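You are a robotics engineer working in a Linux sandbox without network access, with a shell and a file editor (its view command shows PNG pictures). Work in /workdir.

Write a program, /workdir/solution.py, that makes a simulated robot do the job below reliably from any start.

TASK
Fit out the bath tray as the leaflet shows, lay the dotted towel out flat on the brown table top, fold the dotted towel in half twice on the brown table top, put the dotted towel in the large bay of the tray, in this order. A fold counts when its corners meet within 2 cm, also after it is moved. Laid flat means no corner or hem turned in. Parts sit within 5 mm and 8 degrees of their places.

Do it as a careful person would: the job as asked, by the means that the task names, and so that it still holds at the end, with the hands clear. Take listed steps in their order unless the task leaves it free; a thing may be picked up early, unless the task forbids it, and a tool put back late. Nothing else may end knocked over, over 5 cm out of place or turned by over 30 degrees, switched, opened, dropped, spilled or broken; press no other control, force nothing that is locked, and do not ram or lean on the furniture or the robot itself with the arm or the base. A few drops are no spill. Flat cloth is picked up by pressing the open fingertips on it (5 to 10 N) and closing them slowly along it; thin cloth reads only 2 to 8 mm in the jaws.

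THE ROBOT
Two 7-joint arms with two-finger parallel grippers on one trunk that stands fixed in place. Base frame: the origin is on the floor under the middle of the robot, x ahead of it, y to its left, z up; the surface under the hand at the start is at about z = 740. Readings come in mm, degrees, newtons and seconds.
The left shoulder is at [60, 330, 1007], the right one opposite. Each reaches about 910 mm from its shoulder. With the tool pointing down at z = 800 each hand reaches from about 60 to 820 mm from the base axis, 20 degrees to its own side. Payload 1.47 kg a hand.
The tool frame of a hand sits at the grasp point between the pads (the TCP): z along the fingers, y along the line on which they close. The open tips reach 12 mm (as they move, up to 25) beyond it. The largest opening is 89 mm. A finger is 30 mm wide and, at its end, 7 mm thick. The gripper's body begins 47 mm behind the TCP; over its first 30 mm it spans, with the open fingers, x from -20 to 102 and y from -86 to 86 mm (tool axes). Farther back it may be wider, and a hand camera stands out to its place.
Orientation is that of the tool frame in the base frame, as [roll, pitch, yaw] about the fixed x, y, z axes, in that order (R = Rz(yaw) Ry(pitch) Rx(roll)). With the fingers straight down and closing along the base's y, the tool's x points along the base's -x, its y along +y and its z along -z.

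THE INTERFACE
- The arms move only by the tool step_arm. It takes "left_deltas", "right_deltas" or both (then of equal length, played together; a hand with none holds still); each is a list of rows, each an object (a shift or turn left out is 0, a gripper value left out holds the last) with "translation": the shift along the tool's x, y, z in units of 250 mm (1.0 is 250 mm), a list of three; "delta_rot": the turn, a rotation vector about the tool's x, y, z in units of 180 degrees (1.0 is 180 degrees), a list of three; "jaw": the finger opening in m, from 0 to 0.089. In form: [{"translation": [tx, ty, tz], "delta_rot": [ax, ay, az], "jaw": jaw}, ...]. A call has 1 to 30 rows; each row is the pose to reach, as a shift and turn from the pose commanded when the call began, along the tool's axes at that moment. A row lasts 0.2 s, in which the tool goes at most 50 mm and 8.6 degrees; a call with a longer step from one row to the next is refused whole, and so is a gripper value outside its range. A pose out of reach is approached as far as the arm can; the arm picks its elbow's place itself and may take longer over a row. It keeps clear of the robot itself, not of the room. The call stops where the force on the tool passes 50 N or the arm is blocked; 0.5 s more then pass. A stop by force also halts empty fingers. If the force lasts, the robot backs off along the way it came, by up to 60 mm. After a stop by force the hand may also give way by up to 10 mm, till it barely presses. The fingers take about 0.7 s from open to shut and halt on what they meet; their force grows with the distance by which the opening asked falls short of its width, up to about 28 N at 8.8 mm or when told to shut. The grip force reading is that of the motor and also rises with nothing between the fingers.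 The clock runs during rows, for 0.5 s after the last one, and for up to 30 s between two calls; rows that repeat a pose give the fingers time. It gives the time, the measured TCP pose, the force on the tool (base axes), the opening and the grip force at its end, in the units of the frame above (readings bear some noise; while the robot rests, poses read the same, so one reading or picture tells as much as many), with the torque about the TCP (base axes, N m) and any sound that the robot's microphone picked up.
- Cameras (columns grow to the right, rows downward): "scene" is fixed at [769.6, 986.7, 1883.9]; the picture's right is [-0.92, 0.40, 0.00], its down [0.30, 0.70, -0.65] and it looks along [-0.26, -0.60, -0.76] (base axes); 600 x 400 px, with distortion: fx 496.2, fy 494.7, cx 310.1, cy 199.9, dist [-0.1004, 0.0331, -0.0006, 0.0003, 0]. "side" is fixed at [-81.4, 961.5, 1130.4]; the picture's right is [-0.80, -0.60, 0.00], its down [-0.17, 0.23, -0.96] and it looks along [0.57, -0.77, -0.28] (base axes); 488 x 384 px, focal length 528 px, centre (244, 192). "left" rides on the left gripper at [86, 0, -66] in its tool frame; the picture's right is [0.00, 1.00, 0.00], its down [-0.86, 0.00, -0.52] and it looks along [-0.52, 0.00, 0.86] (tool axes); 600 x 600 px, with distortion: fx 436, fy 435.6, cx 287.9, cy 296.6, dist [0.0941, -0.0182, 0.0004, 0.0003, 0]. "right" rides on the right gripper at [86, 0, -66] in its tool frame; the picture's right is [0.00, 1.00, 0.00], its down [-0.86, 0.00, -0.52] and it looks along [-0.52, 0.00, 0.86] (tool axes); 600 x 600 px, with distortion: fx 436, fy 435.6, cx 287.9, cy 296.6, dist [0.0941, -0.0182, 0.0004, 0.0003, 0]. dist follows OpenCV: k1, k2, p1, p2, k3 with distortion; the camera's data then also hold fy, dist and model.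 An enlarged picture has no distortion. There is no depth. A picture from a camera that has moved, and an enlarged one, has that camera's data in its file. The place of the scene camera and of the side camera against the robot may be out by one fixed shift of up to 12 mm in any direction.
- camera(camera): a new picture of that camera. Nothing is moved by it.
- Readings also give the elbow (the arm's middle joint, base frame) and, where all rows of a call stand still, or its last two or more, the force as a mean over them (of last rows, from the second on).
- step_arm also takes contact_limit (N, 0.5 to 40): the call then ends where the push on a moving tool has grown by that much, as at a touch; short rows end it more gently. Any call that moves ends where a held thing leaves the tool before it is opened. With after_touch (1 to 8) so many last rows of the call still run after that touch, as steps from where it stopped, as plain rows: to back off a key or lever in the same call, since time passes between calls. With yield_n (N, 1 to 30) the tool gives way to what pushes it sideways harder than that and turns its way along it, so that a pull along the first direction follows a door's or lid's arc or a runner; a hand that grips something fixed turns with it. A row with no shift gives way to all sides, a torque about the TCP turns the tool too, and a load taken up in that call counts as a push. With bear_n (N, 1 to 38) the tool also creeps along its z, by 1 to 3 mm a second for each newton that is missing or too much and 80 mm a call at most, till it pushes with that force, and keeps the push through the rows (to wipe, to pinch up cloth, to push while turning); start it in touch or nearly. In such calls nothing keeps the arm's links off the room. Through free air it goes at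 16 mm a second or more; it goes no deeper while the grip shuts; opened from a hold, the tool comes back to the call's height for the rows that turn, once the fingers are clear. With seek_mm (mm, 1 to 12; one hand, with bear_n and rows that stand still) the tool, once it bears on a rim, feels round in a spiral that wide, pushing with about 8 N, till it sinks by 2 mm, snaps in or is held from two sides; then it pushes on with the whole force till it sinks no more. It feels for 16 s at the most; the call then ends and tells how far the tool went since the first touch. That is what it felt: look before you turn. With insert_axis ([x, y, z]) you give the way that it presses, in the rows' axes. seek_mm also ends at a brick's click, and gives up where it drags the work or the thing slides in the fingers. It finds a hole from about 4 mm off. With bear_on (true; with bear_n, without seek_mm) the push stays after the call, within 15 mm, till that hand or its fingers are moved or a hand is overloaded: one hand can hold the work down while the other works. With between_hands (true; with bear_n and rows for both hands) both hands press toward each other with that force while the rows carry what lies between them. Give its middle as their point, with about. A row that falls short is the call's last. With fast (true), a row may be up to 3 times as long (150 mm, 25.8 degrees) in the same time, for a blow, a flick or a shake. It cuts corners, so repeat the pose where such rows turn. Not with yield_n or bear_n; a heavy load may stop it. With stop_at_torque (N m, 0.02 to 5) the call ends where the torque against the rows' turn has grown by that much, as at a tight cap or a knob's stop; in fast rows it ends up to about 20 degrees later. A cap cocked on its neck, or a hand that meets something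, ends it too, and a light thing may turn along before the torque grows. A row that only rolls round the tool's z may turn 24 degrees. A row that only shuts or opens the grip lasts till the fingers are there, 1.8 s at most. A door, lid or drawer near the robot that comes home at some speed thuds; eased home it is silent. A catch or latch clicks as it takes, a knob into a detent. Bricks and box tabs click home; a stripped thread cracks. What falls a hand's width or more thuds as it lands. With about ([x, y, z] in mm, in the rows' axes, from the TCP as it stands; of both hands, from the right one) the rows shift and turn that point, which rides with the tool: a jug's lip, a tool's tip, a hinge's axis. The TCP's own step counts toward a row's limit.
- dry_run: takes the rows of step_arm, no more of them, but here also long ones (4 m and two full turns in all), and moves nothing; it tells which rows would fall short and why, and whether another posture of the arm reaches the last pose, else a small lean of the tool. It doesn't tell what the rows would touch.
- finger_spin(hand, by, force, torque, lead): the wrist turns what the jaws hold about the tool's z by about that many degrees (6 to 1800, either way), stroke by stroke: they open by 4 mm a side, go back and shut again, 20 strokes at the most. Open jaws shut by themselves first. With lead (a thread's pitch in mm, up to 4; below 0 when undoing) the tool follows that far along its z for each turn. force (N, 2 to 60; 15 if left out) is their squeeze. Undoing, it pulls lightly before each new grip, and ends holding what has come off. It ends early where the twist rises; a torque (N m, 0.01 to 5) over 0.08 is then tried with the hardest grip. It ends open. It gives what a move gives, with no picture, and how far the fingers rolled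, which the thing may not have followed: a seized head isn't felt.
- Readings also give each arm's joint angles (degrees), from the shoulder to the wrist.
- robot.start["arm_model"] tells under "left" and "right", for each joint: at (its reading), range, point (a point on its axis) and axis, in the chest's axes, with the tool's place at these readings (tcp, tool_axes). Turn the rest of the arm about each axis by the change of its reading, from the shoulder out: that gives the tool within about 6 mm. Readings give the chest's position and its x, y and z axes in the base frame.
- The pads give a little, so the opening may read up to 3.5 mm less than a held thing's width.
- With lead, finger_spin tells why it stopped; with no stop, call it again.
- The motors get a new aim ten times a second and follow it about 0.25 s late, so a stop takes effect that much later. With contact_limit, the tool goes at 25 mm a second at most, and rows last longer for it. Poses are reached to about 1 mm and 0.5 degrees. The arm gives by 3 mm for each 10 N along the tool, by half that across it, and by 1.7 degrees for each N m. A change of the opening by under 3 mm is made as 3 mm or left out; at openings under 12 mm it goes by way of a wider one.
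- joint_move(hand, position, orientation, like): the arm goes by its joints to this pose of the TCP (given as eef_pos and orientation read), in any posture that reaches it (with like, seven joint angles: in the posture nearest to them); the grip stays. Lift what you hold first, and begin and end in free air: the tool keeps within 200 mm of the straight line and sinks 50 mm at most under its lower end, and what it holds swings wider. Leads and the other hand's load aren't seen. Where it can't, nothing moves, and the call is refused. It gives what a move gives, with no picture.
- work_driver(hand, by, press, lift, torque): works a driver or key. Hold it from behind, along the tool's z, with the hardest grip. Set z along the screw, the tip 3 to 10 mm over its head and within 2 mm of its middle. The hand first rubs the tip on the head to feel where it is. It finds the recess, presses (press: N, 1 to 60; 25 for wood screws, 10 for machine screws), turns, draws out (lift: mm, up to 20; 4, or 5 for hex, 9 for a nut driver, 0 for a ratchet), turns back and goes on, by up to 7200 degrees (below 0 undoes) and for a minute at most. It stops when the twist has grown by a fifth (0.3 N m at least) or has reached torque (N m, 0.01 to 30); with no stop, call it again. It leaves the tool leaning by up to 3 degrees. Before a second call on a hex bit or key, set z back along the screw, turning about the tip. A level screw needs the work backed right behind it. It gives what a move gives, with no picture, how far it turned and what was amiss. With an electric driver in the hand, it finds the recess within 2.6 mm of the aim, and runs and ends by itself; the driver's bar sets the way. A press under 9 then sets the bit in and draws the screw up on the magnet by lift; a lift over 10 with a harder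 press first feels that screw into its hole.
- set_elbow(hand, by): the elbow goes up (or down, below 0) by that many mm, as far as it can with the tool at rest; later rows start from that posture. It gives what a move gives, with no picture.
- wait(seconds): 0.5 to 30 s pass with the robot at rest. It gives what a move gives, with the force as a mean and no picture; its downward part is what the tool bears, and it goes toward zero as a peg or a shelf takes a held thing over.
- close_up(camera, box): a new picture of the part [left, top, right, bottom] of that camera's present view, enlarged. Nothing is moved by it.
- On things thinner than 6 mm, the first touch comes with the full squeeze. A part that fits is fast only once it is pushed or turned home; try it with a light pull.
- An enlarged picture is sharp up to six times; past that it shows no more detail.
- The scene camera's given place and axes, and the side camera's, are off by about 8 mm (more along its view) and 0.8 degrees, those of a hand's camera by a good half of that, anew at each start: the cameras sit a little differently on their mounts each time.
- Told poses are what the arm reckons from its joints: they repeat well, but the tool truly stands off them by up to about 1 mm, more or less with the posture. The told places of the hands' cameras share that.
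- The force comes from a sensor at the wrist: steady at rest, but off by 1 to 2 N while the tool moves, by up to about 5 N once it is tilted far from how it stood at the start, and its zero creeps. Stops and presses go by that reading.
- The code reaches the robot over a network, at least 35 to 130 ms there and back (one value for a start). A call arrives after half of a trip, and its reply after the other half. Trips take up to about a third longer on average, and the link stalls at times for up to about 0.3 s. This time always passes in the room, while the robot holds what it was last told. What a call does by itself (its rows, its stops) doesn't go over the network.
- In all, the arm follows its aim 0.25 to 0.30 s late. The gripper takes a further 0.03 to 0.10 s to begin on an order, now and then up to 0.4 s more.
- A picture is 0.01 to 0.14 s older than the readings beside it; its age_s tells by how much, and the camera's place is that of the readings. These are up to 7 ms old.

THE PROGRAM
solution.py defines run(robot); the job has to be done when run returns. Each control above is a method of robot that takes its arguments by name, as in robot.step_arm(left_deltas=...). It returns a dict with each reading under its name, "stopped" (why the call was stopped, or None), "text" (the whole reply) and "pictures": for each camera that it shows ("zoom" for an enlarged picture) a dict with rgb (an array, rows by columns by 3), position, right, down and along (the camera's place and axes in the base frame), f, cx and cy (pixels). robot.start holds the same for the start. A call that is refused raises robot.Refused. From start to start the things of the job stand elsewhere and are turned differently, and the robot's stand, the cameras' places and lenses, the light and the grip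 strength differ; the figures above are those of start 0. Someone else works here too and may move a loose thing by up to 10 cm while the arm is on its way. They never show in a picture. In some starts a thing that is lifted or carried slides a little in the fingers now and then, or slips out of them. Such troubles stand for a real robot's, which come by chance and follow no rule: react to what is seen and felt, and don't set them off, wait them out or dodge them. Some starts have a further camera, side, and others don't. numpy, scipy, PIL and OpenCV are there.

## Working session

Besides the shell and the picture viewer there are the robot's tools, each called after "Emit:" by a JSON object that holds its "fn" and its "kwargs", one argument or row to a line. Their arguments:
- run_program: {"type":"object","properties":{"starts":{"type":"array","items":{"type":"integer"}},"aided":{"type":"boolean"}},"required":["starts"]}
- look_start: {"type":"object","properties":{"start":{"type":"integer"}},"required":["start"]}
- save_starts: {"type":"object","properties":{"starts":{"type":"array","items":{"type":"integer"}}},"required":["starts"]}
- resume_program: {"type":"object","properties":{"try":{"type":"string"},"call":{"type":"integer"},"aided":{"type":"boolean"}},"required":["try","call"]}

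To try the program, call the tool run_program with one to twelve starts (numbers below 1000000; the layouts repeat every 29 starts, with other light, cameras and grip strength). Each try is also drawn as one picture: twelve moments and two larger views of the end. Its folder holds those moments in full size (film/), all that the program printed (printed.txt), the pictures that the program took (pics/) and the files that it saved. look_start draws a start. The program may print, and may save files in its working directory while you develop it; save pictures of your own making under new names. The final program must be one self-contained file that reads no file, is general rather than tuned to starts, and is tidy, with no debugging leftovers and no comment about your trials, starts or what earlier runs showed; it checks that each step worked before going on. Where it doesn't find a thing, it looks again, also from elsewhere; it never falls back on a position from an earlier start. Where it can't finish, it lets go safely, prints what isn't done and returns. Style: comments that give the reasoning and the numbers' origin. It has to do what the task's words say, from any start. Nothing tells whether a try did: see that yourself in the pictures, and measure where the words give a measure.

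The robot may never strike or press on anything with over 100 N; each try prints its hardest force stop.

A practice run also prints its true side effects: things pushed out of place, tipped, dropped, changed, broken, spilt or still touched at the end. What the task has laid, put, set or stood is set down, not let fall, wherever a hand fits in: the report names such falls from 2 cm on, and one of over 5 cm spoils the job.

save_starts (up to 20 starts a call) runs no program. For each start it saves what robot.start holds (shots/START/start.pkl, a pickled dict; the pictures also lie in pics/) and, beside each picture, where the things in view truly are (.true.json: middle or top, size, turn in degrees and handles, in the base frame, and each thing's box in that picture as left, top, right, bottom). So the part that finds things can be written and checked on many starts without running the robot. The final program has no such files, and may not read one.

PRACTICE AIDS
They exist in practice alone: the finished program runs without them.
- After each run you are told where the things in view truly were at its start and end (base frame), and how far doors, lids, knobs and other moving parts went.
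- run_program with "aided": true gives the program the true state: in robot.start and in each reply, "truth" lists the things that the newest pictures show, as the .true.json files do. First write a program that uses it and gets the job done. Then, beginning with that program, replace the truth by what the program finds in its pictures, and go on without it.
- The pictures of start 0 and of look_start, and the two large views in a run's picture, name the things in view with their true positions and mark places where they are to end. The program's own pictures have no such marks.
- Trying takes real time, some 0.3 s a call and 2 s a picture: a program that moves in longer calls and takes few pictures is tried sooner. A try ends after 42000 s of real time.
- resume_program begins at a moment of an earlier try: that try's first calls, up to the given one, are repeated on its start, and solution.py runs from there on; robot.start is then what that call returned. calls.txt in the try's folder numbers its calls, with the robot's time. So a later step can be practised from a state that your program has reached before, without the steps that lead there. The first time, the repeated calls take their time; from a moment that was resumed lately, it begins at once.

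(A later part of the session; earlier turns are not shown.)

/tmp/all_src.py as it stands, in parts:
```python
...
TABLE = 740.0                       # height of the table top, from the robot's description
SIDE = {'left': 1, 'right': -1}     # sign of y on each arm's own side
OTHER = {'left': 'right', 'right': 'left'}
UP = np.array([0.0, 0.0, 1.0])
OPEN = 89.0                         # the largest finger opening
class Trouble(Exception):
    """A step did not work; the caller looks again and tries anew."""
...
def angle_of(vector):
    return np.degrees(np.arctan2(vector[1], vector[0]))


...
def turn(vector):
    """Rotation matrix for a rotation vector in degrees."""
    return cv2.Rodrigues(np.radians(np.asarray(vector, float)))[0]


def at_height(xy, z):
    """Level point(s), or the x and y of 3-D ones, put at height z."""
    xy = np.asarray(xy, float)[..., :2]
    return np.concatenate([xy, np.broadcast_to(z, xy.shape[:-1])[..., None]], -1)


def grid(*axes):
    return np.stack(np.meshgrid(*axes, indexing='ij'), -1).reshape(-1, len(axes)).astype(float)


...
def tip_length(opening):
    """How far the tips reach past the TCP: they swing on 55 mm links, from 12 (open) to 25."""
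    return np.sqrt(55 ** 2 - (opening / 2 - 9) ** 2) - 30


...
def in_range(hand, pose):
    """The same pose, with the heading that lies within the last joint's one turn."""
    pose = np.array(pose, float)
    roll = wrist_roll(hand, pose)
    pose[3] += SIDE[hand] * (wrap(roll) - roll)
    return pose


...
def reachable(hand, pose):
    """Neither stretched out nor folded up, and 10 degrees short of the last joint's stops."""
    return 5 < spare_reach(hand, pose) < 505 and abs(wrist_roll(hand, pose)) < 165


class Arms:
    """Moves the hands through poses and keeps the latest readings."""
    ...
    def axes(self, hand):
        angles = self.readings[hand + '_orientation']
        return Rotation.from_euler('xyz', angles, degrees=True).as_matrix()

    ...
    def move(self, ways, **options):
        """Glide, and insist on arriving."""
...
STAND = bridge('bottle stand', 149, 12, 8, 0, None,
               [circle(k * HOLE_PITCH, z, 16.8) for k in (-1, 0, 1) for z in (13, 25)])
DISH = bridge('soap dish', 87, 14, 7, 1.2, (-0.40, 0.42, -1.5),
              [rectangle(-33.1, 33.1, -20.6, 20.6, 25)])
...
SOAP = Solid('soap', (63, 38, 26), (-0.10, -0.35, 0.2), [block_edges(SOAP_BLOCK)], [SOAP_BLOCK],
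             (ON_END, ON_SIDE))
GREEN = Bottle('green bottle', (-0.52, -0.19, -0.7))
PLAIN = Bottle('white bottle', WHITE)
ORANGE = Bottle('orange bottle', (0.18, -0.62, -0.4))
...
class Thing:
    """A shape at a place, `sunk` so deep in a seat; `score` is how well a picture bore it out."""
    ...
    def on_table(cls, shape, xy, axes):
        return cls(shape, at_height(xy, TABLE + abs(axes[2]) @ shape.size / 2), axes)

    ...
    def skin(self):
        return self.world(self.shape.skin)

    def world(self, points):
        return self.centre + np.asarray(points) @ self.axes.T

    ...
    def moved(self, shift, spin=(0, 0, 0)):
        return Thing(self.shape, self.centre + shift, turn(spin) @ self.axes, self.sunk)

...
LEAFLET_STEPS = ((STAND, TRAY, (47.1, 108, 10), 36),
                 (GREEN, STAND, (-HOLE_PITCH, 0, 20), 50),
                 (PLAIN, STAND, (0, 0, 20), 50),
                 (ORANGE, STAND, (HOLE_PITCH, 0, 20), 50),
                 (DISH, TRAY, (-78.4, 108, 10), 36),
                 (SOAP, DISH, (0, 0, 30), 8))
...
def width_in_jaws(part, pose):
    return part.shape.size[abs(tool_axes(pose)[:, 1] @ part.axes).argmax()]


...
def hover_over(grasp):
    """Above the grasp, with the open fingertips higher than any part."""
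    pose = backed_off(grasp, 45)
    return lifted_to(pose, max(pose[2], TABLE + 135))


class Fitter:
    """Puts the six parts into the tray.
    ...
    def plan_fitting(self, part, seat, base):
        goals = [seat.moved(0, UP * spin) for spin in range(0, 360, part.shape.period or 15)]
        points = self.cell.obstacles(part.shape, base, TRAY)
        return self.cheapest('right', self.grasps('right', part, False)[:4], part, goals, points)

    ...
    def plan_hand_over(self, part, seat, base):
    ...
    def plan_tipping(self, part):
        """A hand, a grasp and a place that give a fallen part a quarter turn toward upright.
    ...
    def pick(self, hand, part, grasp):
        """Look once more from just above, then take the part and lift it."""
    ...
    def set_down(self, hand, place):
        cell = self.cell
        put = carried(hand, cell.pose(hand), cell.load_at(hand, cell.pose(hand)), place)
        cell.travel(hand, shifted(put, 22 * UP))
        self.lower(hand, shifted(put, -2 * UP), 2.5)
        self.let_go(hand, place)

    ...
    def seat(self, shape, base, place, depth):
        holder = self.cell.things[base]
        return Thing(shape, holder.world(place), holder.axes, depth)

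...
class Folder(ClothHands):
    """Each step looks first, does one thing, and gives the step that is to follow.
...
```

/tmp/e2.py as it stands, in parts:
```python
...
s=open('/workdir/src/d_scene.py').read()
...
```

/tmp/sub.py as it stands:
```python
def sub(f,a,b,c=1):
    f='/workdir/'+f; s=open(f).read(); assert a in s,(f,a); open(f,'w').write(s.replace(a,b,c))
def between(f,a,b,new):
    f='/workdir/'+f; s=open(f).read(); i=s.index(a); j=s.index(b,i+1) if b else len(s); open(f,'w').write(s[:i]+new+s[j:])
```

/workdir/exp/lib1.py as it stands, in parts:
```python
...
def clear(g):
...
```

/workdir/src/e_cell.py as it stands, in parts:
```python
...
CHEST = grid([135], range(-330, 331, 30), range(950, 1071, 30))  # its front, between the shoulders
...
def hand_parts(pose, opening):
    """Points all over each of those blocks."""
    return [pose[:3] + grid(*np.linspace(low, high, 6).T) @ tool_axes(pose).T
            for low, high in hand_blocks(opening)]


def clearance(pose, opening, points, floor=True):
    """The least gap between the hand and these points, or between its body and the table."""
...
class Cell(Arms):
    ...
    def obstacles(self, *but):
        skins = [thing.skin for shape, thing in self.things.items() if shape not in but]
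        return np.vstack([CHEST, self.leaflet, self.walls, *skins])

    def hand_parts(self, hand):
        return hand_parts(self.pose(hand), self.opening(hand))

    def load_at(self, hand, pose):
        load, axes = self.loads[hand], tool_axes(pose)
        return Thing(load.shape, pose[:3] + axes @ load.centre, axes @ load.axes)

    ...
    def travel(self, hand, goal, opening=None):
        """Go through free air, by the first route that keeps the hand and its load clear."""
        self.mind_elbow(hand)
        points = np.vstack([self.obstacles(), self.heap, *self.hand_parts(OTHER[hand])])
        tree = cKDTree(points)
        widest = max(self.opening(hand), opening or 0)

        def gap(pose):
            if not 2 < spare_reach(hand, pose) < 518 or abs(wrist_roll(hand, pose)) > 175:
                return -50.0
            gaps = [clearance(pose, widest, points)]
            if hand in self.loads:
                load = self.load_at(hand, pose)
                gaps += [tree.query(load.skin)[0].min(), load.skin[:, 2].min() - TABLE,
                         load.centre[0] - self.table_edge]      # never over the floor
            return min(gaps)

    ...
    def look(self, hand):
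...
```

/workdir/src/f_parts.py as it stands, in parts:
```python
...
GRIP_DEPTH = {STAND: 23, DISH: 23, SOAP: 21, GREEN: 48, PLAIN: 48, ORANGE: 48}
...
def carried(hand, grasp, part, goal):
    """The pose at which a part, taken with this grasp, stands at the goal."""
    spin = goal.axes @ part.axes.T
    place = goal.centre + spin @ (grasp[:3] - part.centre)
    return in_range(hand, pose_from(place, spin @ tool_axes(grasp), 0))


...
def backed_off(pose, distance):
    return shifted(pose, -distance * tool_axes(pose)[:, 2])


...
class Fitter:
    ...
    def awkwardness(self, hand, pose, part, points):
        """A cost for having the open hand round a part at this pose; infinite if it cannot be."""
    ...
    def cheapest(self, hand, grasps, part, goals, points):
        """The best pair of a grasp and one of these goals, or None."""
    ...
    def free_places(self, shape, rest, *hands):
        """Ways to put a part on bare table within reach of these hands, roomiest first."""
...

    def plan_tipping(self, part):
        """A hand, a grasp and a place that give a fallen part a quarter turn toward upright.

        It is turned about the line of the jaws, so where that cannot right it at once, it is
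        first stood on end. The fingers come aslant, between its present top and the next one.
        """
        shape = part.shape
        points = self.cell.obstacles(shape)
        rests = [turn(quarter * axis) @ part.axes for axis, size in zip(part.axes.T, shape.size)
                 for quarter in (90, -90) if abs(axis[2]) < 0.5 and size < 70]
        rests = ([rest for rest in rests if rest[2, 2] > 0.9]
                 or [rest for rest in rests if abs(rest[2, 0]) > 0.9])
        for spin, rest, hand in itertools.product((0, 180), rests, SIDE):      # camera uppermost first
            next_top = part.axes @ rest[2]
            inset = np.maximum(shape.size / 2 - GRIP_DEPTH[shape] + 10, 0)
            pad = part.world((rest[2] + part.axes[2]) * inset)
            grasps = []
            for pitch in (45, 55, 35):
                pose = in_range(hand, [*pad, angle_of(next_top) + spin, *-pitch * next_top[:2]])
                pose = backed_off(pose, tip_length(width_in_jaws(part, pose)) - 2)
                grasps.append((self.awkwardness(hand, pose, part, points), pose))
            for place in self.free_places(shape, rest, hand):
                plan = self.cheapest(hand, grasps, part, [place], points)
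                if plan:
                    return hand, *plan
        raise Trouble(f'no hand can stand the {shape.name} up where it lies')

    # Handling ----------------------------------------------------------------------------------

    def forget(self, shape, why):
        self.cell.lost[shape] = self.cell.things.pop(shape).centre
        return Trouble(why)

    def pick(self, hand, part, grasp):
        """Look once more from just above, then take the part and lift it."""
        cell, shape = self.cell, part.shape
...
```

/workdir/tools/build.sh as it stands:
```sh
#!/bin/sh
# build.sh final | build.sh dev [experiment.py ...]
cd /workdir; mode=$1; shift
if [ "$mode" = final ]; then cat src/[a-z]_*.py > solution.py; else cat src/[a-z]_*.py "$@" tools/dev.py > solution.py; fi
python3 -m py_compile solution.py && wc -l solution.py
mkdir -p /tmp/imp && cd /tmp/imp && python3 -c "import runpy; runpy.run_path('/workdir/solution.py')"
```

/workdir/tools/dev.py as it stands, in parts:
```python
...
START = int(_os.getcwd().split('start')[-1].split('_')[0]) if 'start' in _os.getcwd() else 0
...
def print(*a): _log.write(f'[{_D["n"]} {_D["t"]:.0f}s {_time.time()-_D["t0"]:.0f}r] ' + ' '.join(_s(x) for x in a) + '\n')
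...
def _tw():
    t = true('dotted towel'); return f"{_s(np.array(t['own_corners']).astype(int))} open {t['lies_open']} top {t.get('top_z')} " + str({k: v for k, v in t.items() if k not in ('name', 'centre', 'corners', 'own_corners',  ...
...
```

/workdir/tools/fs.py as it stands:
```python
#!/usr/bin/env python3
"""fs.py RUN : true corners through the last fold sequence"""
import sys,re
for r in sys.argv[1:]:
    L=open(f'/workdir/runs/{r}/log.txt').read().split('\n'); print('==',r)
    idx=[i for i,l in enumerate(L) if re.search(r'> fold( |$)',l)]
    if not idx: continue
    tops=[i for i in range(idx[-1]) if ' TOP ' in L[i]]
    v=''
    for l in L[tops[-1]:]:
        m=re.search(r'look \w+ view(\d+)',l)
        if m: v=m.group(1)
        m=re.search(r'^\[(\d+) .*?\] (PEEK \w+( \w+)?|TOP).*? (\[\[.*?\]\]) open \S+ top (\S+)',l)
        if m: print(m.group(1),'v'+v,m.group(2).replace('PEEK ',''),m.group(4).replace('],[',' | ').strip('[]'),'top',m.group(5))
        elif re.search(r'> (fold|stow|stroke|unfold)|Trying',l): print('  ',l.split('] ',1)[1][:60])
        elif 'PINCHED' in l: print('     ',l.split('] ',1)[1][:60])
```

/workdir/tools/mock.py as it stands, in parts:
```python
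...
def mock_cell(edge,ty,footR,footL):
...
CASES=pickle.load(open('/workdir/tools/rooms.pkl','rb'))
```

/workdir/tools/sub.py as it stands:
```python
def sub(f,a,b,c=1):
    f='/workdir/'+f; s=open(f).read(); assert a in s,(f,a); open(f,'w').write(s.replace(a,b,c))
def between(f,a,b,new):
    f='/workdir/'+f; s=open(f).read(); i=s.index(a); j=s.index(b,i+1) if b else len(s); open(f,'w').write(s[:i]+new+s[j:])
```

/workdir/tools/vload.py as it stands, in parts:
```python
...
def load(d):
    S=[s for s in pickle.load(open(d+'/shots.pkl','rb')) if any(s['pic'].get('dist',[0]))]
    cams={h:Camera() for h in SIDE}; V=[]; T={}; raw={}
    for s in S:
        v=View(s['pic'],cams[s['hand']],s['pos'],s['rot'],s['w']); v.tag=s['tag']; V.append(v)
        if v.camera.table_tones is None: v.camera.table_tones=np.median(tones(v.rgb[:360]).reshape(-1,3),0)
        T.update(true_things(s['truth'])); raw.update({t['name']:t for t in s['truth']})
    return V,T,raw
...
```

```bash
cd /workdir; cat > tools/tipt.py <<'EOF'
"""offline: how often can a fallen part be righted and fitted (planning only)"""
exec(open('/workdir/tools/mock.py').read())
import traceback
rng=np.random.default_rng(int(sys.argv[1]))
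steps={s[0]:s for s in LEAFLET_STEPS}
for shape in (STAND,GREEN,DISH,SOAP):
  for ri,rest in enumerate(shape.rests[1:]):
    out=[]
    for trial in range(int(sys.argv[2])):
        k=rng.choice(list(CASES)); case=CASES[k]; r,c=mock_cell(*case); F=Fitter(c)
        c.heap=at_height(grid(np.arange(60,300,15)+case[0],np.arange(130,400,15)+case[1]),780)
        while True:
            xy=np.array([case[0]+rng.uniform(50,330),case[1]+rng.uniform(0,650)]); yaw=rng.uniform(0,360)
            part=Thing.on_table(shape,xy,turn(UP*yaw)@rest)
            if cKDTree(np.vstack([c.obstacles(shape),c.heap])[:,:2]).query(part.skin[:,:2])[0].min()>8: break
        t0=time.time(); res=''
        try:
            for n in range(5):
                c.things[shape]=part; seat=F.seat(*steps[shape]); base=steps[shape][1]
                if part.is_upright and F.plan_fitting(part,seat,base): res+='F'; break
                hand,grasp,spot=F.plan_hand_over(part,seat,base) if part.is_upright else F.plan_tipping(part)
                res+=('h' if part.is_upright else 't')+hand[0]
                c.recheck=lambda *a: True; c.look=lambda h: None
                _g=Arms.grip
                def grip(o,h): _g(c,o or width_in_jaws(part,grasp),h)
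                c.grip=grip; _gl=Arms.glide; c.glide=lambda w,step=45.,opening=None,**k: _gl(c,w,step,opening)
                F.pick(hand,part,grasp); F.set_down(hand,spot); part=spot
                if r.log: res+='!'+r.log[0][5:]; r.log.clear()
        except Trouble as e: res+=' X '+str(e)[:22]
        except Exception: traceback.print_exc(); res+=' EXC'
        out.append(f'{res} ({time.time()-t0:.0f}s)'+('' if res.endswith('F') else f' L{k} {xy.round()} y{yaw:.0f}'))
    print(shape.name,ri+1,*out,sep='\n    ' if 0 else ' | ',flush=True)
EOF
(timeout 550 python3 tools/tipt.py 1 4 > /tmp/m1.txt 2>&1 & timeout 550 python3 tools/tipt.py 2 4 > /tmp/m2.txt 2>&1; wait); cat /tmp/m1.txt /tmp/m2.txt
```

```text
bottle stand | 1 |  X no hand can stand the  (1s) L14 [ 611. -113.] y342 | tl!5 left [411. 320. 895. 101.  10. -54.] gap 1 X no hand can take the b (21s) L14 [418. 281.] y101 | tl!5 left [613. 379. 895. 261.   9.  54.] gap 1 X no hand can take the b (20s) L14 [620. 418.] y261 | tl!5 left [489. 272. 895. 221.  42.  36.] gap 1 X no hand can take the b (20s) L14 [520. 298.] y221
bottle stand | 2 | tl!5 left [453. 152. 807. 246.  14.  32.] gap 1tl!15 left [539. 211. 895. 156.  50. -22.] gap 1 X no hand can take the b (9s) L22 [486. 226.] y246 | tl!5 left [598. 428. 799. 170.  54. -10.] gap 1tl!15 left [595. 369. 904. 230. -23. -27.] gap 1 X no hand can take the b (9s) L24 [686. 413.] y170 | tl!5 left [545. 335. 807. 167.  34.  -8.] gap 1tl!15 left [537. 288. 895. 197.  53.  16.] gap 1 X no hand can take the b (8s) L17 [624. 316.] y347 | tl!5 left [596. 412. 807. 118.  16. -31.] gap 1tl!15 left [676. 261. 895. 148.  46. -29.] gap 1 X no hand can take the b (5s) L4 [634. 340.] y298
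bottle stand | 3 | tl!5 left [429. 314. 805.  23. -32. -13.] gap 1 X no hand can stand the  (1s) L10 [354. 283.] y23 | tl!5 left [501. 241. 804. 235.  26.  37.] gap 1tl!15 left [552. 312. 895. 235.  31.  45.] gap 1 X no hand can take the b (7s) L24 [552. 314.] y235 | tl!5 left [520. 135. 809.  92.   2. -35.] gap 1tl!15 left [508. 430. 895.  92.   2. -55.] gap 1 X no hand can take the b (25s) L2 [524.  51.] y92 | tl!5 left [447. 209. 805. 262.   5.  35.] gap 1tl!15 left [625. 159. 900. 262.   7.  45.] gap 1 X no hand can take the b (26s) L10 [459. 289.] y262
green bottle | 1 | tl!5 left [514. 314. 792. 273.  -3.  45.] gap 2hl!15 left [645. 240. 849. 138.   0.  -0.] gap 0F (3s) | tl!5 left [596. 400. 792. 248.  17.  42.] gap 2hl!15 left [575. 345. 849.  98.   0.  -0.] gap 0F (3s) | tl!5 left [476. 334. 788. 189.  54.   9.] gap 0hl!15 left [575. 345. 849. 189.   0.   0.] gap 0F (3s) | tl!5 left [352. 445. 792. 145.  37. -26.] gap 2hl!15 left [475. 300. 849. 250.   0.   0.] gap 0F (2s)
green bottle | 2 | tr!5 right [ 686. -192.  841.  -96.   -4.  -35.] gap 0tl!16 left [490. 232. 788.  84.  -6. -55.] gap 0hl!26 left [575. 195. 849. 189.  -0.   0.] gap 0F (6s) | tl!5 left [579. 188. 821. 188.  54.   7.] gap 0 X no hand can stand the  (1s) L7 [620. 194.] y188 | tl X there is no clear way  (6s) L16 [406. 455.] y72 | tl X there is no clear way  (4s) L7 [722. 236.] y130
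soap dish | 1 | tl!5 left [488. 243. 833. 159.  51. -19.] gap 1 X no hand can take the s (6s) L23 [525. 229.] y159 | tl!5 left [539. 385. 838. 186. -45.  -5.] gap 1 X no hand can take the s (9s) L17 [504. 381.] y6 | tl!5 left [587. 188. 833. 227.  38.  40.] gap 1 X no hand can take the s (11s) L22 [615. 217.] y227 | tl!5 left [578. 243. 842. 190. -35.  -6.] gap 1 X no hand can take the s (7s) L7 [547. 238.] y10
soap dish | 2 | tl!5 left [343. 353. 807.  25. -32. -15.] gap 1tl!15 left [493. 426. 833. 115.  24. -50.] gap 1 X no hand can take the s (22s) L2 [297. 332.] y205 | tl!5 left [373. 410. 799.  56. -31. -45.] gap 1 X no hand can stand the  (1s) L10 [339. 362.] y56 | tl!5 left [426. 313. 803.  99.   7. -44.] gap 0 X no hand can stand the  (1s) L20 [435. 259.] y99 | tl!5 left [628. 365. 807. 287. -10.  34.] gap 1tl!15 left [441. 290. 838. 197.  43.  13.] gap 1 X no hand can take the s (18s) L14 [613. 413.] y287
soap dish | 3 | tl!5 left [632. 346. 805. 188.  35.   5.] gap 1 X no hand can stand the  (1s) L7 [682. 353.] y8 | tl!5 left [479. -94. 805.  87.  -2. -35.] gap 1tl!15 left [707. 310. 833.  87.  -3. -55.] gap 1 X no hand can take the s (6s) L20 [ 476. -143.] y267 |  X no hand can stand the  (1s) L16 [312. -97.] y347 | tl!5 left [ 460. -128.  796.  154.   49.  -24.] gap 0tl!16 left [702. 310. 833.  94.   4. -55.] gap 1 X no hand can take the s (9s) L20 [ 512. -154.] y334
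soap | 1 |  X no hand can stand the  (0s) L0 [378. -33.] y168 | tl!5 left [460. 290. 810. 283. -13.  54.] gap 0hl!15 left [575. 300. 784. 103.   0.  -0.] gap 0F (2s) | tl X there is no clear way  (4s) L10 [483. 193.] y59 |  X no hand can stand the  (2s) L24 [ 452. -114.] y347
soap | 2 | tl!5 left [681.  69. 786. 182.  55.   2.] gap 1hl!15 left [575. 345. 784.  62.  -0.  -0.] gap 0F (2s) | tl!5 left [582. 314. 783. 290. -19.  52.] gap 1hl!15 left [575. 300. 784. 200.   0.  -0.] gap 0F (2s) | tl X there is no clear way  (3s) L16 [407. 459.] y234 |  X no hand can stand the  (0s) L9 [ 609. -115.] y19
bottle stand | 1 | tl X there is no clear way  (3s) L23 [529. 272.] y33 | tl!5 left [628. 253. 895.  68. -21. -51.] gap 1 X no hand can take the b (4s) L4 [613. 217.] y68 | tl!5 left [485. 155. 895. 202.  51.  21.] gap 1 X no hand can take the b (5s) L23 [522. 170.] y202 | tl!5 left [508. 369. 895.  39. -43. -34.] gap 1 X no hand can take the b (10s) L0 [477. 344.] y39
bottle stand | 2 | tl!5 left [367. 294. 807. 245.  15.  32.] gap 1tl X there is no clear way  (4s) L14 [402. 368.] y245 | tl!5 left [453. 367. 803. 221.  34.  29.] gap 0tl!15 left [499. 375. 895. 131.  36. -42.] gap 1 X no hand can take the b (11s) L1 [518. 423.] y221 | tl!5 left [486. 277. 811. 164. -34.   9.] gap 1tl!15 left [536. 383. 895.  74. -15. -53.] gap 1 X no hand can take the b (13s) L1 [406. 299.] y164 | tl!5 left [635. 340. 807. 139.  26. -23.] gap 1 X no hand can stand the  (1s) L23 [696. 286.] y139
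bottle stand | 3 | tl!5 left [489. 338. 801. 147.  38. -25.] gap 1tl!15 left [707. 310. 895.  87.  -3. -55.] gap 1 X no hand can take the b (7s) L20 [561. 291.] y147 |  X no hand can stand the  (2s) L26 [ 514. -134.] y7 | tl!5 left [599. 450. 805.  82.  -5. -35.] gap 1tl X there is no clear way  (4s) L23 [587. 370.] y82 | tl!5 left [545. 267. 805. 282.  -8.  34.] gap 1 X no hand can stand the  (1s) L23 [528. 346.] y282
green bottle | 1 |  X no hand can stand the  (0s) L1 [ 426. -120.] y353 | tl!5 left [467. 474. 792. 346. -44.  11.] gap 2hl!15 left [700. 270. 849. 166.   0.   0.] gap 0F (3s) |  X no hand can stand the  (0s) L4 [632. 330.] y312 |  X no hand can stand the  (0s) L1 [ 617. -123.] y352
green bottle | 2 | tl!5 left [526. 301. 821. 218.  43.  34.] gap 0tl!15 left [541. 169. 792. 218.  36.  28.] gap 2hl!25 left [575. 195. 849. 188.  -0.   0.] gap 0F (2s) | tl!5 left [ 685. -150.  821.  138.   41.  -37.] gap 0tl!15 left [536. 335. 788. 138.  41. -37.] gap 0hl!25 left [575. 300. 849. 258.  -0.   0.] gap 0F (4s) | tl!5 left [ 484. -139.  821.  181.   55.    1.] gap 0tl!15 left [530. 273. 788. 211.  47.  28.] gap 0hl!25 left [575. 300. 849. 196.   0.   0.] gap 0F (4s) | tl!5 left [561. 319. 821.  74. -15. -53.] gap 0 X no hand can stand the  (4s) L16 [549. 279.] y74
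soap dish | 1 | tl!5 left [455. 302. 833.  42. -41. -37.] gap 1 X no hand can take the s (20s) L10 [425. 275.] y42 | tl!5 left [717. 388. 842. 268.  -1. -35.] gap 1 X no hand can take the s (7s) L4 [716. 357.] y88 | tl!5 left [430. 217. 833.  31. -47. -29.] gap 1 X no hand can take the s (21s) L10 [396. 196.] y31 | tl!5 left [641. 412. 833.  87.  -3. -55.] gap 1 X no hand can take the s (8s) L17 [639. 372.] y87
soap dish | 2 | tl!5 left [590. 232. 803. 170.  44.  -8.] gap 0tl!15 left [671. 247. 833. 170.  54.  -9.] gap 1 X no hand can take the s (6s) L23 [644. 223.] y350 | tl!5 left [379. 437. 807. 265.   3.  35.] gap 1tl!15 left [470. 393. 833. 175.  55.  -5.] gap 1 X no hand can take the s (27s) L2 [383. 487.] y265 | tl!5 left [477. 364. 807. 185.  35.   3.] gap 1 X no hand can stand the  (1s) L10 [527. 369.] y5 | tl!5 left [617. 248. 799. 147.  46. -30.] gap 1tl!15 left [670. 242. 833. 177.  55.  -3.] gap 1 X no hand can take the s (5s) L23 [666. 216.] y327
soap dish | 3 | tl!5 left [619. 459. 805.  61. -17. -31.] gap 1 X no hand can stand the  (1s) L26 [595. 415.] y61 | tl!5 left [664. 374. 796. 176.  55.  -4.] gap 1tl!15 left [713. 280. 833.  86.  -4. -55.] gap 1 X no hand can take the s (5s) L4 [722. 369.] y356 | tl!5 left [469. 320. 805. 222.  26.  24.] gap 1 X no hand can stand the  (1s) L7 [506. 354.] y222 | tl!5 left [566. 238. 805.  21. -33. -13.] gap 1 X no hand can stand the  (1s) L4 [520. 220.] y21
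soap | 1 | tl X there is no clear way  (4s) L24 [663. 387.] y126 |  X no hand can stand the  (0s) L4 [ 682. -224.] y188 | tl!5 left [545. 470. 818. 219. -27. -22.] gap 0hl!15 left [575. 345. 784. 219.  -0.  -0.] gap 0F (4s) | tl X there is no clear way  (3s) L4 [532. 214.] y38
soap | 2 | tl X there is no clear way  (4s) L10 [523. 189.] y137 | tl!5 left [394. 231. 790. 307.  21. -28.] gap 1hl!15 left [630. 195. 784. 277.   0.   0.] gap 0F (5s) | tl!5 left [557. 408. 783. 190.  54.   9.] gap 1hl!15 left [575. 300. 784. 130.  -0.  -0.] gap 0F (2s) | tl!5 left [469. 351. 783. 240.  27.  48.] gap 1hl!15 left [575. 345. 784. 150.   0.  -0.] gap 0F (2s)
```

```bash
cd /workdir; cat > /tmp/e.py <<'EOF'
exec(open('/workdir/tools/sub.py').read())
f='src/f_parts.py'
between(f,'    def plan_tipping(self, part):','    # Handling ---','''    def tippings(self, part, pitches=(45, 55, 35)):
        """Hands and grasps that give a fallen part a quarter turn, and how it then rests.

        It is turned about the line of the jaws, so where that cannot right it at once, it is
        first stood on end. The fingers come aslant, between its present top and the next one;
        from more nearly above they can only take it elsewhere.
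        """
        shape = part.shape
        points = self.cell.obstacles(shape)
        rests = [turn(quarter * axis) @ part.axes for axis, size in zip(part.axes.T, shape.size)
                 for quarter in (90, -90) if abs(axis[2]) < 0.5 and size < 70]
        rests = ([rest for rest in rests if rest[2, 2] > 0.9]
                 or [rest for rest in rests if abs(rest[2, 0]) > 0.9])
        inset = np.maximum(shape.size / 2 - GRIP_DEPTH[shape] + 10, 0)
        for spin, pitch, rest, hand in itertools.product((0, 180), pitches, rests, SIDE):
            next_top, tipped = part.axes @ rest[2], pitch > 30
            pad = part.world((part.axes[2] + tipped * rest[2]) * inset)
            pose = in_range(hand, [*pad, angle_of(next_top) + spin, *-pitch * next_top[:2]])
            pose = backed_off(pose, tip_length(width_in_jaws(part, pose)) - 2)
            if self.awkwardness(hand, pose, part, points) < np.inf:
                yield hand, pose, rest if tipped else part.axes

    def plan_tipping(self, part):
        points = self.cell.obstacles(part.shape)
        for hand, grasp, rest in [*self.tippings(part), *self.tippings(part, (0, 25, -25, -45))]:
            for place in self.free_places(part.shape, rest, hand):
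                if (self.cheapest(hand, [(0, grasp)], part, [place], points)
                        and (place.is_upright or any(self.tippings(place)))):
                    return hand, grasp, place
        raise Trouble(f'no hand can stand the {part.shape.name} up where it lies')

''')
f='tools/tipt.py'
sub(f,"F=Fitter(c)\n","F=Fitter(c); [c.things.pop(s) for s in list(steps)[list(steps).index(shape)+1:]]\n")
sub(f,"if r.log: res+='!'+r.log[0][5:]; r.log.clear()","L=[l for l in r.log if ' gap ' not in l]; r.log.clear(); res+='!'+L[0][5:] if L else ''")
sub(f,"res+=' X '+str(e)[:22]","res+=' X '+str(e)[:22]+traceback.extract_tb(sys.exc_info()[2])[1].name+(f' {c.pose(hand).round()} {grasp.round()} {carried(hand,grasp,part,spot).round()}' if 'clear' in str(e) else '')")
sub(f,"import traceback","import traceback; np.set_printoptions(suppress=True)")
EOF
python3 /tmp/e.py; (timeout 550 python3 tools/tipt.py 1 5 > /tmp/m1.txt 2>&1 & timeout 550 python3 tools/tipt.py 2 5 > /tmp/m2.txt 2>&1; wait); cat /tmp/m1.txt /tmp/m2.txt
```

```text
bottle stand | 1 | trtr X there is no clear way set_down [ 675. -146.  912.  -78.   -9.   44.] [ 675. -146.  890.  -78.   -9.   44.] [620. -63. 791. -48.  30. -34.] (5s) L14 [ 611. -113.] y342 | tl X there is no clear way set_down [413. 307. 912. 101.   9. -44.] [413. 307. 890. 101.   9. -44.] [489. 226. 791. 101.  -9.  44.] (4s) L14 [418. 281.] y101 | tl!9 hands 6 [487. 375. 789. 261.  -7. -44.] [ 380. -490. 1020. -215.    0.    0.] {'left': np.float64(52.0), 'right': 89.0}hlF (2s) | tl!9 hands 6 [533. 349. 789. 221. -34. -29.] [ 380. -490. 1020. -215.    0.    0.] {'left': np.float64(52.0), 'right': 89.0}hlF (2s) | tl!9 hands 6 [606. 264. 789. 246. -18. -41.] [ 380. -590. 1020. -228.   -0.    0.] {'left': np.float64(52.0), 'right': 89.0}hlF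 (2s)
bottle stand | 2 | tltl X there is no clear way set_down [549. 350. 912. 170.  44.  -8.] [549. 350. 890. 170.  44.  -8.] [601. 274. 791. 110. -15.  42.] (4s) L24 [686. 413.] y170 | tltl!19 hands 6 [592. 374. 789. 257. -10. -44.] [ 380. -490. 1020. -215.    0.    0.] {'left': np.float64(52.0), 'right': 89.0}hlF (2s) | tltl X there is no clear way set_down [688. 254. 912. 148.  38. -24.] [688. 254. 890. 148.  38. -24.] [669. 176. 791.  58.  24.  38.] (5s) L4 [634. 340.] y298 | tltl!20 hands 6 [640. 270. 789. 263.  -6. -45.] [ 380. -540. 1020. -222.   -0.    0.] {'left': np.float64(52.0), 'right': 89.0}hlF (2s) | tltl X there is no clear way set_down [553. 360. 912. 145.  37. -26.] [553. 360. 890. 145.  37. -26.] [608. 276. 791. 115. -19.  41.] (4s) L24 [552. 314.] y235
bottle stand | 3 | tltl!19 hands 6 [513. 314. 789.  92.  -2.  45.] [ 380. -390. 1020. -199.   -0.    0.] {'left': np.float64(52.0), 'right': 89.0}hlF (6s) | tltl!19 hands 6 [641. 270. 789. 262.  -7. -45.] [ 380. -540. 1020. -222.   -0.    0.] {'left': np.float64(52.0), 'right': 89.0}hlF (2s) | tltlhlF (4s) | tltl!19 hands 6 [603. 415. 789. 248. -17. -42.] [ 380. -440. 1020. -208.   -0.    0.] {'left': np.float64(52.0), 'right': 89.0}hlF (2s) | trtl X there is no clear way set_down [558. -70. 912. 129.  28. -35.] [558. -70. 890. 129.  28. -35.] [587. 270. 791.  99.  -7.  44.] (6s) L9 [528. 343.] y189
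green bottle | 1 | tlhlF (1s) | tlhlF (1s) | tlhlF (2s) | trF (1s) | tlhlF (2s)
green bottle | 2 | tl X there is no clear way set_down [ 582. -156.  827.   80.   -9.  -54.] [ 582. -156.  805.   80.   -9.  -54.] [707. 220. 774.  80.   6.  34.] (8s) L4 [ 579. -174.] y80 | tltlhlF (5s) | tl X there is no clear way set_down [475. 370. 827.  90.   0. -55.] [475. 370. 805.  90.   0. -55.] [525. 325. 774.  90.  -0.  35.] (8s) L1 [476. 352.] y90 | tltlhlF (5s) | tltl X there is no clear way set_down [656. 271. 796.  55. -20. -29.] [656. 271. 774.  55. -20. -29.] [628. 232. 805.  25.  50.  24.] (5s) L16 [347. 282.] y205
soap dish | 1 | tl X there is no clear way set_down [504. 334. 850.  56. -25. -37.] [504. 334. 828.  56. -25. -37.] [550. 158. 791.  56.  25.  37.] (4s) L22 [489. 312.] y56 | tl X there is no clear way set_down [431. 285. 850.  99.   7. -44.] [431. 285. 828.  99.   7. -44.] [689. 228. 791.  69.  16.  42.] (5s) L20 [435. 259.] y99 | tl!9 hands 6 [462. 343. 789. 287.  13. -43.] [ 380. -490. 1020. -215.    0.    0.] {'left': np.float64(52.0), 'right': 89.0}hlF (1s) | tltl X there is no clear way set_down [706. 266. 850.  98.   6. -45.] [706. 266. 828.  98.   6. -45.] [693. 198. 791.  68.  17.  42.] (5s) L7 [682. 353.] y8 | tr X there is no clear way set_down [ 474. -170.  850.  -93.    3.   45.] [ 474. -170.  828.  -93.    3.   45.] [670. -95. 791. -63.  20. -40.] (5s) L20 [ 476. -143.] y267
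soap dish | 2 | trtl!21 hands 6 [655. 284. 789. 257. -10. -44.] [ 380. -440. 1020. -104.    0.    0.] {'left': np.float64(52.0), 'right': 89.0}hlF (4s) | tltl X there is no clear way set_down [681. 282. 850. 154.  40. -20.] [681. 282. 828. 154.  40. -20.] [685. 230. 791.  64.  20.  40.] (7s) L20 [ 512. -154.] y334 | tltl X there is no clear way set_down [692. 295. 850. 108.  14. -43.] [692. 295. 828. 108.  14. -43.] [670. 237. 791.  48.  30.  33.] (7s) L0 [378. -33.] y168 | tltl!19 hands 6 [588. 343. 789. 253. -13. -43.] [ 380. -490. 1020. -215.    0.    0.] {'left': np.float64(52.0), 'right': 89.0}hlF (2s) | tltl!20 hands 6 [631. 240. 789. 269.  -1. -45.] [ 380. -540. 1020. -222.   -0.    0.] {'left': np.float64(52.0), 'right': 89.0}hlF (2s)
soap dish | 3 | tltl X there is no clear way set_down [567. 370. 850. 107.  13. -43.] [567. 370. 828. 107.  13. -43.] [588. 302. 791. 107. -13.  43.] (6s) L24 [ 452. -114.] y347 | tltl!19 hands 6 [583. 389. 789. 260.  -8. -44.] [ 380. -440. 1020. -208.   -0.    0.] {'left': np.float64(52.0), 'right': 89.0}hlF (2s) | tltl X there is no clear way set_down [572. 326. 850.  96.   5. -45.] [572. 326. 828.  96.   5. -45.] [580. 255. 791.  96.  -5.  45.] (5s) L17 [606. 317.] y96 | tltl X there is no clear way set_down [528. 409. 850.  46. -31. -32.] [528. 409. 828.  46. -31. -32.] [479. 358. 791.  46.  31.  32.] (4s) L2 [476. 378.] y46 | tltl!19 hands 6 [707. 285. 789. 274.   3. -45.] [ 380. -540. 1020. -222.   -0.    0.] {'left': np.float64(52.0), 'right': 89.0}hlF (2s)
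soap | 1 | tl!9 hands 8 [516. 357. 771. 100.  -6.  34.] [ 380. -390. 1020. -199.   -0.    0.] {'left': np.float64(38.0), 'right': 89.0}hlF (4s) | trtrtrtrtr (10s) L17 [ 678. -173.] y298 | tltl X there is no clear way set_down [711. 260. 827.  88.  -2. -55.] [711. 260. 805.  88.  -2. -55.] [692. 212. 773.  58.  19.  30.] (6s) L7 [704. 175.] y58 | tl X there is no clear way set_down [557. 151. 827.  73. -16. -53.] [557. 151. 805.  73. -16. -53.] [566. 163. 773.  73.  10.  34.] (6s) L22 [552. 132.] y73 | tl!9 hands 8 [493. 419. 771. 300.  17. -30.] [ 380. -390. 1020. -199.   -0.    0.] {'left': np.float64(38.0), 'right': 89.0}hlF (4s)
soap | 2 | tl!9 hands 7 [586. 360. 770. 232. -21. -28.] [ 380. -440. 1020. -208.   -0.    0.] {'left': np.float64(63.0), 'right': 89.0}hlF (3s) | tltlhlF (5s) | tl!9 hands 7 [704. 183. 770. 256.  -8. -34.] [ 380. -490. 1020. -215.    0.    0.] {'left': np.float64(63.0), 'right': 89.0}hlF (5s) | tlhlF (2s) | tlhlF (5s)
bottle stand | 1 | tl X there is no clear way set_down [551. 287. 912.  33. -38. -25.] [551. 287. 890.  33. -38. -25.] [646. 199. 791.  33.  38.  25.] (2s) L23 [529. 272.] y33 | tl X there is no clear way set_down [623. 241. 912.  68. -17. -42.] [623. 241. 890.  68. -17. -42.] [681. 170. 791.  68.  17.  42.] (3s) L4 [613. 217.] y68 | tl!10 hands 6 [681. 310. 789. 292.  17. -42.] [ 380. -540. 1020. -222.   -0.    0.] {'left': np.float64(52.0), 'right': 89.0}hlF (2s) | tl X there is no clear way set_down [497. 360. 912.  39. -35. -28.] [497. 360. 890.  39. -35. -28.] [641. 223. 791.  39.  35.  28.] (3s) L0 [477. 344.] y39 | tl!9 hands 6 [507. 369. 789. 245. -19. -41.] [ 380. -490. 1020. -215.    0.    0.] {'left': np.float64(52.0), 'right': 89.0}hlF (2s)
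bottle stand | 2 | tltl X there is no clear way set_down [508. 365. 912. 131.  29. -34.] [508. 365. 890. 131.  29. -34.] [575. 288. 791. 131. -29.  34.] (4s) L1 [518. 423.] y221 | tltl X there is no clear way set_down [532. 370. 912.  74. -12. -43.] [532. 370. 890.  74. -12. -43.] [504. 272. 791.  74.  12.  43.] (4s) L1 [406. 299.] y164 | tltl!19 hands 6 [686. 312. 789. 289.  14. -43.] [ 380. -540. 1020. -222.   -0.    0.] {'left': np.float64(52.0), 'right': 89.0}hlF (2s) | tltl!19 hands 6 [710. 346. 789. 267.  -3. -45.] [ 380. -490. 1020. -215.    0.    0.] {'left': np.float64(52.0), 'right': 89.0}hlF (2s) | tltl X there is no clear way set_down [676. 175. 912. 157.  41. -17.] [676. 175. 890. 157.  41. -17.] [640. 119. 791.  37.  36.  27.] (6s) L26 [ 514. -134.] y7
bottle stand | 3 | tltl X there is no clear way set_down [714. 266. 912.  82.  -7. -45.] [714. 266. 890.  82.  -7. -45.] [663. 181. 791.  52.  28.  35.] (3s) L23 [587. 370.] y82 | tltl!19 hands 6 [694. 314. 789. 282.  10. -44.] [ 380. -540. 1020. -222.   -0.    0.] {'left': np.float64(52.0), 'right': 89.0}hlF (2s) | tltl X there is no clear way set_down [506. 363. 912. 136.  33. -31.] [506. 363. 890. 136.  33. -31.] [546. 272. 791. 106. -13.  43.] (4s) L1 [475. 434.] y346 | tltlhlF (3s) | tltl!19 hands 6 [592. 269. 789. 257. -10. -44.] [ 380. -590. 1020. -228.   -0.    0.] {'left': np.float64(52.0), 'right': 89.0}hlF (2s)
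green bottle | 1 | tlhlF (1s) | tlhlF (2s) | tlhlF (2s) | tlhlF (1s) | tlhlF (2s)
green bottle | 2 | tl X there is no clear way set_down [606. 205. 827. 141.  43. -35.] [606. 205. 805. 141.  43. -35.] [707. 220. 774.  81.   6.  35.] (5s) L23 [620. 193.] y321 | tltlhlF (5s) | tltlhlF (5s) | tltl!20 hands 6 [652. 257. 808. 246. -22. -50.] [ 380. -440. 1020. -208.   -0.    0.] {'left': np.float64(32.0), 'right': 89.0}hlF (6s) | tltlhlF (6s)
soap dish | 1 | tl X there is no clear way set_down [ 651. -110.  850.   70.  -15.  -42.] [ 651. -110.  828.   70.  -15.  -42.] [690. 228. 791.  70.  15.  42.] (4s) L20 [ 642. -134.] y70 | tltl X there is no clear way set_down [703. 296. 850.  95.   4. -45.] [703. 296. 828.  95.   4. -45.] [686. 229. 791.  65.  19.  41.] (4s) L3 [627. 419.] y5 | tltl!19 hands 6 [487. 369. 789. 327.  38. -25.] [ 380. -440. 1020. -208.   -0.    0.] {'left': np.float64(52.0), 'right': 89.0}hlF (2s) | tlhlF (3s) | tltlhlF (3s)
soap dish | 2 | tltl!19 hands 6 [700. 284. 789. 282.  10. -44.] [ 380. -540. 1020. -222.   -0.    0.] {'left': np.float64(52.0), 'right': 89.0}hlF (2s) | tltl X there is no clear way set_down [684. 244. 850. 171.  44.  -7.] [684. 244. 828. 171.  44.  -7.] [703. 196. 791.  81.   7.  44.] (5s) L4 [520. 220.] y21 | tltlhlF (4s) | tltl!19 hands 6 [703. 284. 789. 280.   7. -44.] [ 380. -540. 1020. -222.   -0.    0.] {'left': np.float64(52.0), 'right': 89.0}hlF (2s) | tltl!19 hands 6 [601. 336. 789. 234. -26. -36.] [ 380. -490. 1020. -215.    0.    0.] {'left': np.float64(52.0), 'right': 89.0}hlF (2s)
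soap dish | 3 | tltl X there is no clear way set_down [498. 413. 850. 118.  21. -40.] [498. 413. 828. 118.  21. -40.] [508. 345. 791.  88.   2.  45.] (5s) L2 [348. 472.] y118 | tltl!19 hands 6 [692. 227. 789.  73.  13.  43.] [ 380. -490. 1020. -215.    0.    0.] {'left': np.float64(52.0), 'right': 89.0}hlF (3s) | tltl!19 hands 6 [554. 379. 789. 229. -30. -34.] [ 380. -440. 1020. -208.   -0.    0.] {'left': np.float64(52.0), 'right': 89.0}hlF (2s) | tltl X there is no clear way set_down [569. 281. 850. 104.  11. -44.] [569. 281. 828. 104.  11. -44.] [697. 197. 791.  74.  13.  43.] (6s) L23 [664. 208.] y164 | tltl!20 hands 6 [654. 284. 789. 258.  -9. -44.] [ 380. -440. 1020. -208.   -0.    0.] {'left': np.float64(52.0), 'right': 89.0}hlF (4s)
soap | 1 | tl!9 hands 8 [697. 198. 771. 276.   3. -35.] [ 380. -490. 1020. -215.    0.    0.] {'left': np.float64(38.0), 'right': 89.0}hlF (6s) | tltl!19 hands 8 [709. 273. 771. 271.   1. -35.] [ 380. -540. 1020. -222.   -0.    0.] {'left': np.float64(38.0), 'right': 89.0}hlF (5s) | tl X there is no clear way set_down [397. 395. 827.  73. -16. -53.] [397. 395. 805.  73. -16. -53.] [676. 142. 773.  43.  25.  24.] (8s) L26 [391. 376.] y73 | tlhlF (2s) | trF (3s)
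soap | 2 | tltl!19 hands 7 [708. 258. 770. 277.   5. -35.] [ 380. -540. 1020. -222.   -0.    0.] {'left': np.float64(63.0), 'right': 89.0}hlF (4s) | tltl!20 hands 7 [702. 288. 770. 281.   7. -34.] [ 380. -490. 1020. -215.    0.    0.] {'left': np.float64(63.0), 'right': 89.0}hlF (4s) | tltl!19 hands 7 [653. 257. 770. 244. -15. -31.] [ 380. -440. 1020. -208.   -0.    0.] {'left': np.float64(63.0), 'right': 89.0}hlF (6s) | tl!9 hands 7 [703. 252. 770.  85.   3.  35.] [ 380. -490. 1020. -215.    0.    0.] {'left': np.float64(63.0), 'right': 89.0}hlF (4s) | tl!9 hands 7 [705. 252. 770.  89.   1.  35.] [ 380. -490. 1020. -215.    0.    0.] {'left': np.float64(63.0), 'right': 89.0}hlF (4s)
```

```bash
cd /workdir; cat > /tmp/e.py <<'EOF'
exec(open('/workdir/tools/sub.py').read())
f='src/f_parts.py'
sub(f,'''            if self.awkwardness(hand, pose, part, points) < np.inf:
                yield hand, pose, rest if tipped else part.axes
''','''            after = Thing.on_table(shape, part.centre, rest if tipped else part.axes)
            if (self.awkwardness(hand, pose, part, points) < np.inf
                    and clearance(carried(hand, pose, part, after), OPEN, CHEST) > 2):
                yield hand, pose, after.axes
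''')
sub(f,'''    def plan_tipping(self, part):
        points = self.cell.obstacles(part.shape)
''','''    def plan_tipping(self, part):
        points = np.vstack([self.cell.obstacles(part.shape), self.cell.heap])
''')
f='src/e_cell.py'
sub(f,'''        points = np.vstack([self.obstacles(), self.heap, *self.hand_parts(OTHER[hand])])
        tree = cKDTree(points)
        widest''','''        points = np.vstack([self.obstacles(), *self.hand_parts(OTHER[hand])])
        tree, heap = cKDTree(points), cKDTree(self.heap)
        widest''')
sub(f,'''            gaps = [clearance(pose, widest, points)]
''','''            # If need be, the towel may be brushed.
            gaps = [clearance(pose, widest, points), clearance(pose, widest, self.heap) + 2]
''')
sub(f,'''                gaps += [tree.query(load.skin)[0].min(), load.skin[:, 2].min() - TABLE,
                         load.centre[0] - self.table_edge]      # never over the floor
''','''                gaps += [tree.query(load.skin)[0].min(), heap.query(load.skin)[0].min() + 2,
                         load.skin[:, 2].min() - TABLE,
                         load.centre[0] - self.table_edge]      # never over the floor
''')
f='tools/tipt.py'
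sub(f,"if ' gap ' not in l]","if ' gap ' not in l and ' hands ' not in l]")
sub(f,"    print(shape.name,ri+1,*out,","    print(shape.name,ri+1,*[o.split(' (')[0] if 'F (' in o else o for o in out],")
EOF
python3 /tmp/e.py; python3 -c "
from scipy.spatial import cKDTree; import numpy as np
print(cKDTree(np.empty((0,3))).query(np.zeros((2,3))))"; (timeout 550 python3 tools/tipt.py 1 5 > /tmp/m1.txt 2>&1 & timeout 550 python3 tools/tipt.py 2 5 > /tmp/m2.txt 2>&1; wait); cat /tmp/m1.txt /tmp/m2.txt | cut -c1-420
```

```text
(array([inf, inf]), array([0, 0]))
bottle stand | 1 | trtrF | tlhlF | tlhlF | tlhlF | tlhlF
bottle stand | 2 | tltlhlF | tltlhlF | tltlhlF | tltltlhlF | tltlhlF
bottle stand | 3 | tltlhlF | tltlhlF | tltlhlF | tltlhlF | trtlhlF
green bottle | 1 | tlhlF | tlhlF | tlhlF | trF | tlhlF
green bottle | 2 | tltlhlF | tltlhlF | tltlhlF | tltlhlF | tltltlhlF
soap dish | 1 | tlhlF | tlhlF | tlhlF | tltlhlF | trF
soap dish | 2 | tltltlhlF | tltlhlF | tltltlhlF | tltlhlF | tltlhlF
soap dish | 3 | tltlhlF | tltlhlF | tltlhlF | tltlhlF | tltlhlF
soap | 1 | tlhlF | trtlhlF | tltlhlF | tlhlF | tlhlF
soap | 2 | tlhlF | tltlhlF | tlhlF | tlhlF | tlhlF
bottle stand | 1 | tlhlF | tlhlF | tlhlF | tlhlF | tlhlF
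bottle stand | 2 | tltlhlF | tltltlhlF | tltlhlF | tltlhlF | tltlhlF
bottle stand | 3 | tltlhlF | tltlhlF | tltlhlF | tltlhlF | tltlhlF
green bottle | 1 | tlhlF | tlhlF | tlhlF | tlhlF | tlhlF
green bottle | 2 | tltlhlF | tltlhlF | tltlhlF | tltlhlF | tltlhlF
soap dish | 1 | tlhlF | tltlhlF | tltlhlF | tlhlF | tltlhlF
soap dish | 2 | tltlhlF | tltlhlF | tltlhlF | tltlhlF | tltlhlF
soap dish | 3 | tltlhlF | tltlhlF | tltlhlF | tltlhlF | tltltlhlF
soap | 1 | tlhlF | tltlhlF | tlhlF | tlhlF | trF
soap | 2 | tltlhlF | tltlhlF | tltlhlF | tlhlF | tlhlF
```

```bash
cd /workdir; cat > exp/b1.py <<'EOF'


TOPPLE = {145: (STAND, GREEN), 149: (PLAIN, DISH), 158: (ORANGE,)}
_toppled = set(); _set_down = Fitter.set_down
def set_down(self, hand, place):
    cell = self.cell
    if place.shape in TOPPLE.get(START, ()) and place.shape not in _toppled:
        for axis in (place.axes[:, 0], -place.axes[:, 0], *(() if place.shape.period else (place.axes[:, 1], -place.axes[:, 1]))):
            goal = place.moved(0, 47 * axis); goal = goal.moved((TABLE + 6 - goal.skin[:, 2].min()) * UP)
            put = carried(hand, cell.pose(hand), cell.load_at(hand, cell.pose(hand)), goal)
            if reachable(hand, put) and clearance(put, OPEN, cell.obstacles()) > 2:
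                _toppled.add(place.shape); cell.travel(hand, put); cell.grip(OPEN, hand)
                cell.move({hand: [backed_off(put, 60), hover_over(backed_off(put, 40))]}); cell.grip(0, hand)
                raise Trouble('TOPPLED on purpose')
    return _set_down(self, hand, place)
Fitter.set_down = set_down
_frun = Folder.run
def frun(self, *a):
    global SWING
    SWING = int(START in (145, 147, 148, 151, 154, 167)); print('SWING', SWING); return _frun(self, *a)
Folder.run = frun
_carry = Folder.carry
def carry(self, ways, step=30):
    if step < 33: self.cell.look(list(ways)[0]); print('PEEK held', _tw())
    _carry(self, ways, step)
    if step < 40: [self.cell.look(h) for h in ways]; print('PEEK laid', _tw())
Folder.carry = carry
_let_go = Folder.let_go
def let_go(self, hand, *a):
    _let_go(self, hand, *a); self.cell.look(hand); print('PEEK let', hand, _tw())
Folder.let_go = let_go
_iron = Folder.iron
def iron(self, edges, *a, **k):
    _iron(self, edges, *a, **k); [self.cell.look(h) for h in list(edges)[-1:]]; print('PEEK ironed', _tw())
Folder.iron = iron
LIMIT = 6300
EOF
sed -i 's/stroke/iron/' tools/fs.py; cat tools/dg.sh; tools/build.sh dev exp/b1.py; python3 tools/mocktest.py 2
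```

```text
#!/bin/sh
# dg.sh RUN [extra regex]
sed -n '/ROOM/,$p' /workdir/runs/$1/log.txt | grep -E "PEEK|TOP|Trace|Error|Trying|> (tug|stroke|fold|stow|press_out)|STRETCH|Trouble|Not done|passed its limit|blocked${2:+|$2}" | sed 's/tips.*//; s/ s1.00 f1.0//g; s/frame .* sides/sides/; s/ [0-9]*r\]/]/; s/<<run_path.*//' | cut -c1-170
2524 solution.py
## 2 (195.0, -107.0) [556. -12.] [41. 95.] cpu 2.5 
    fold2 call 168 arms 107 [ 380.  620. 1020.  260.    0.   -0.] [247. 380. 906.  45.   2.   8.]
    fold2 call 169 arms 105 [ 380.  620. 1020.  260.    0.   -0.] [247. 381. 866.  45.   2.   7.] sim 474 cpu 19
```

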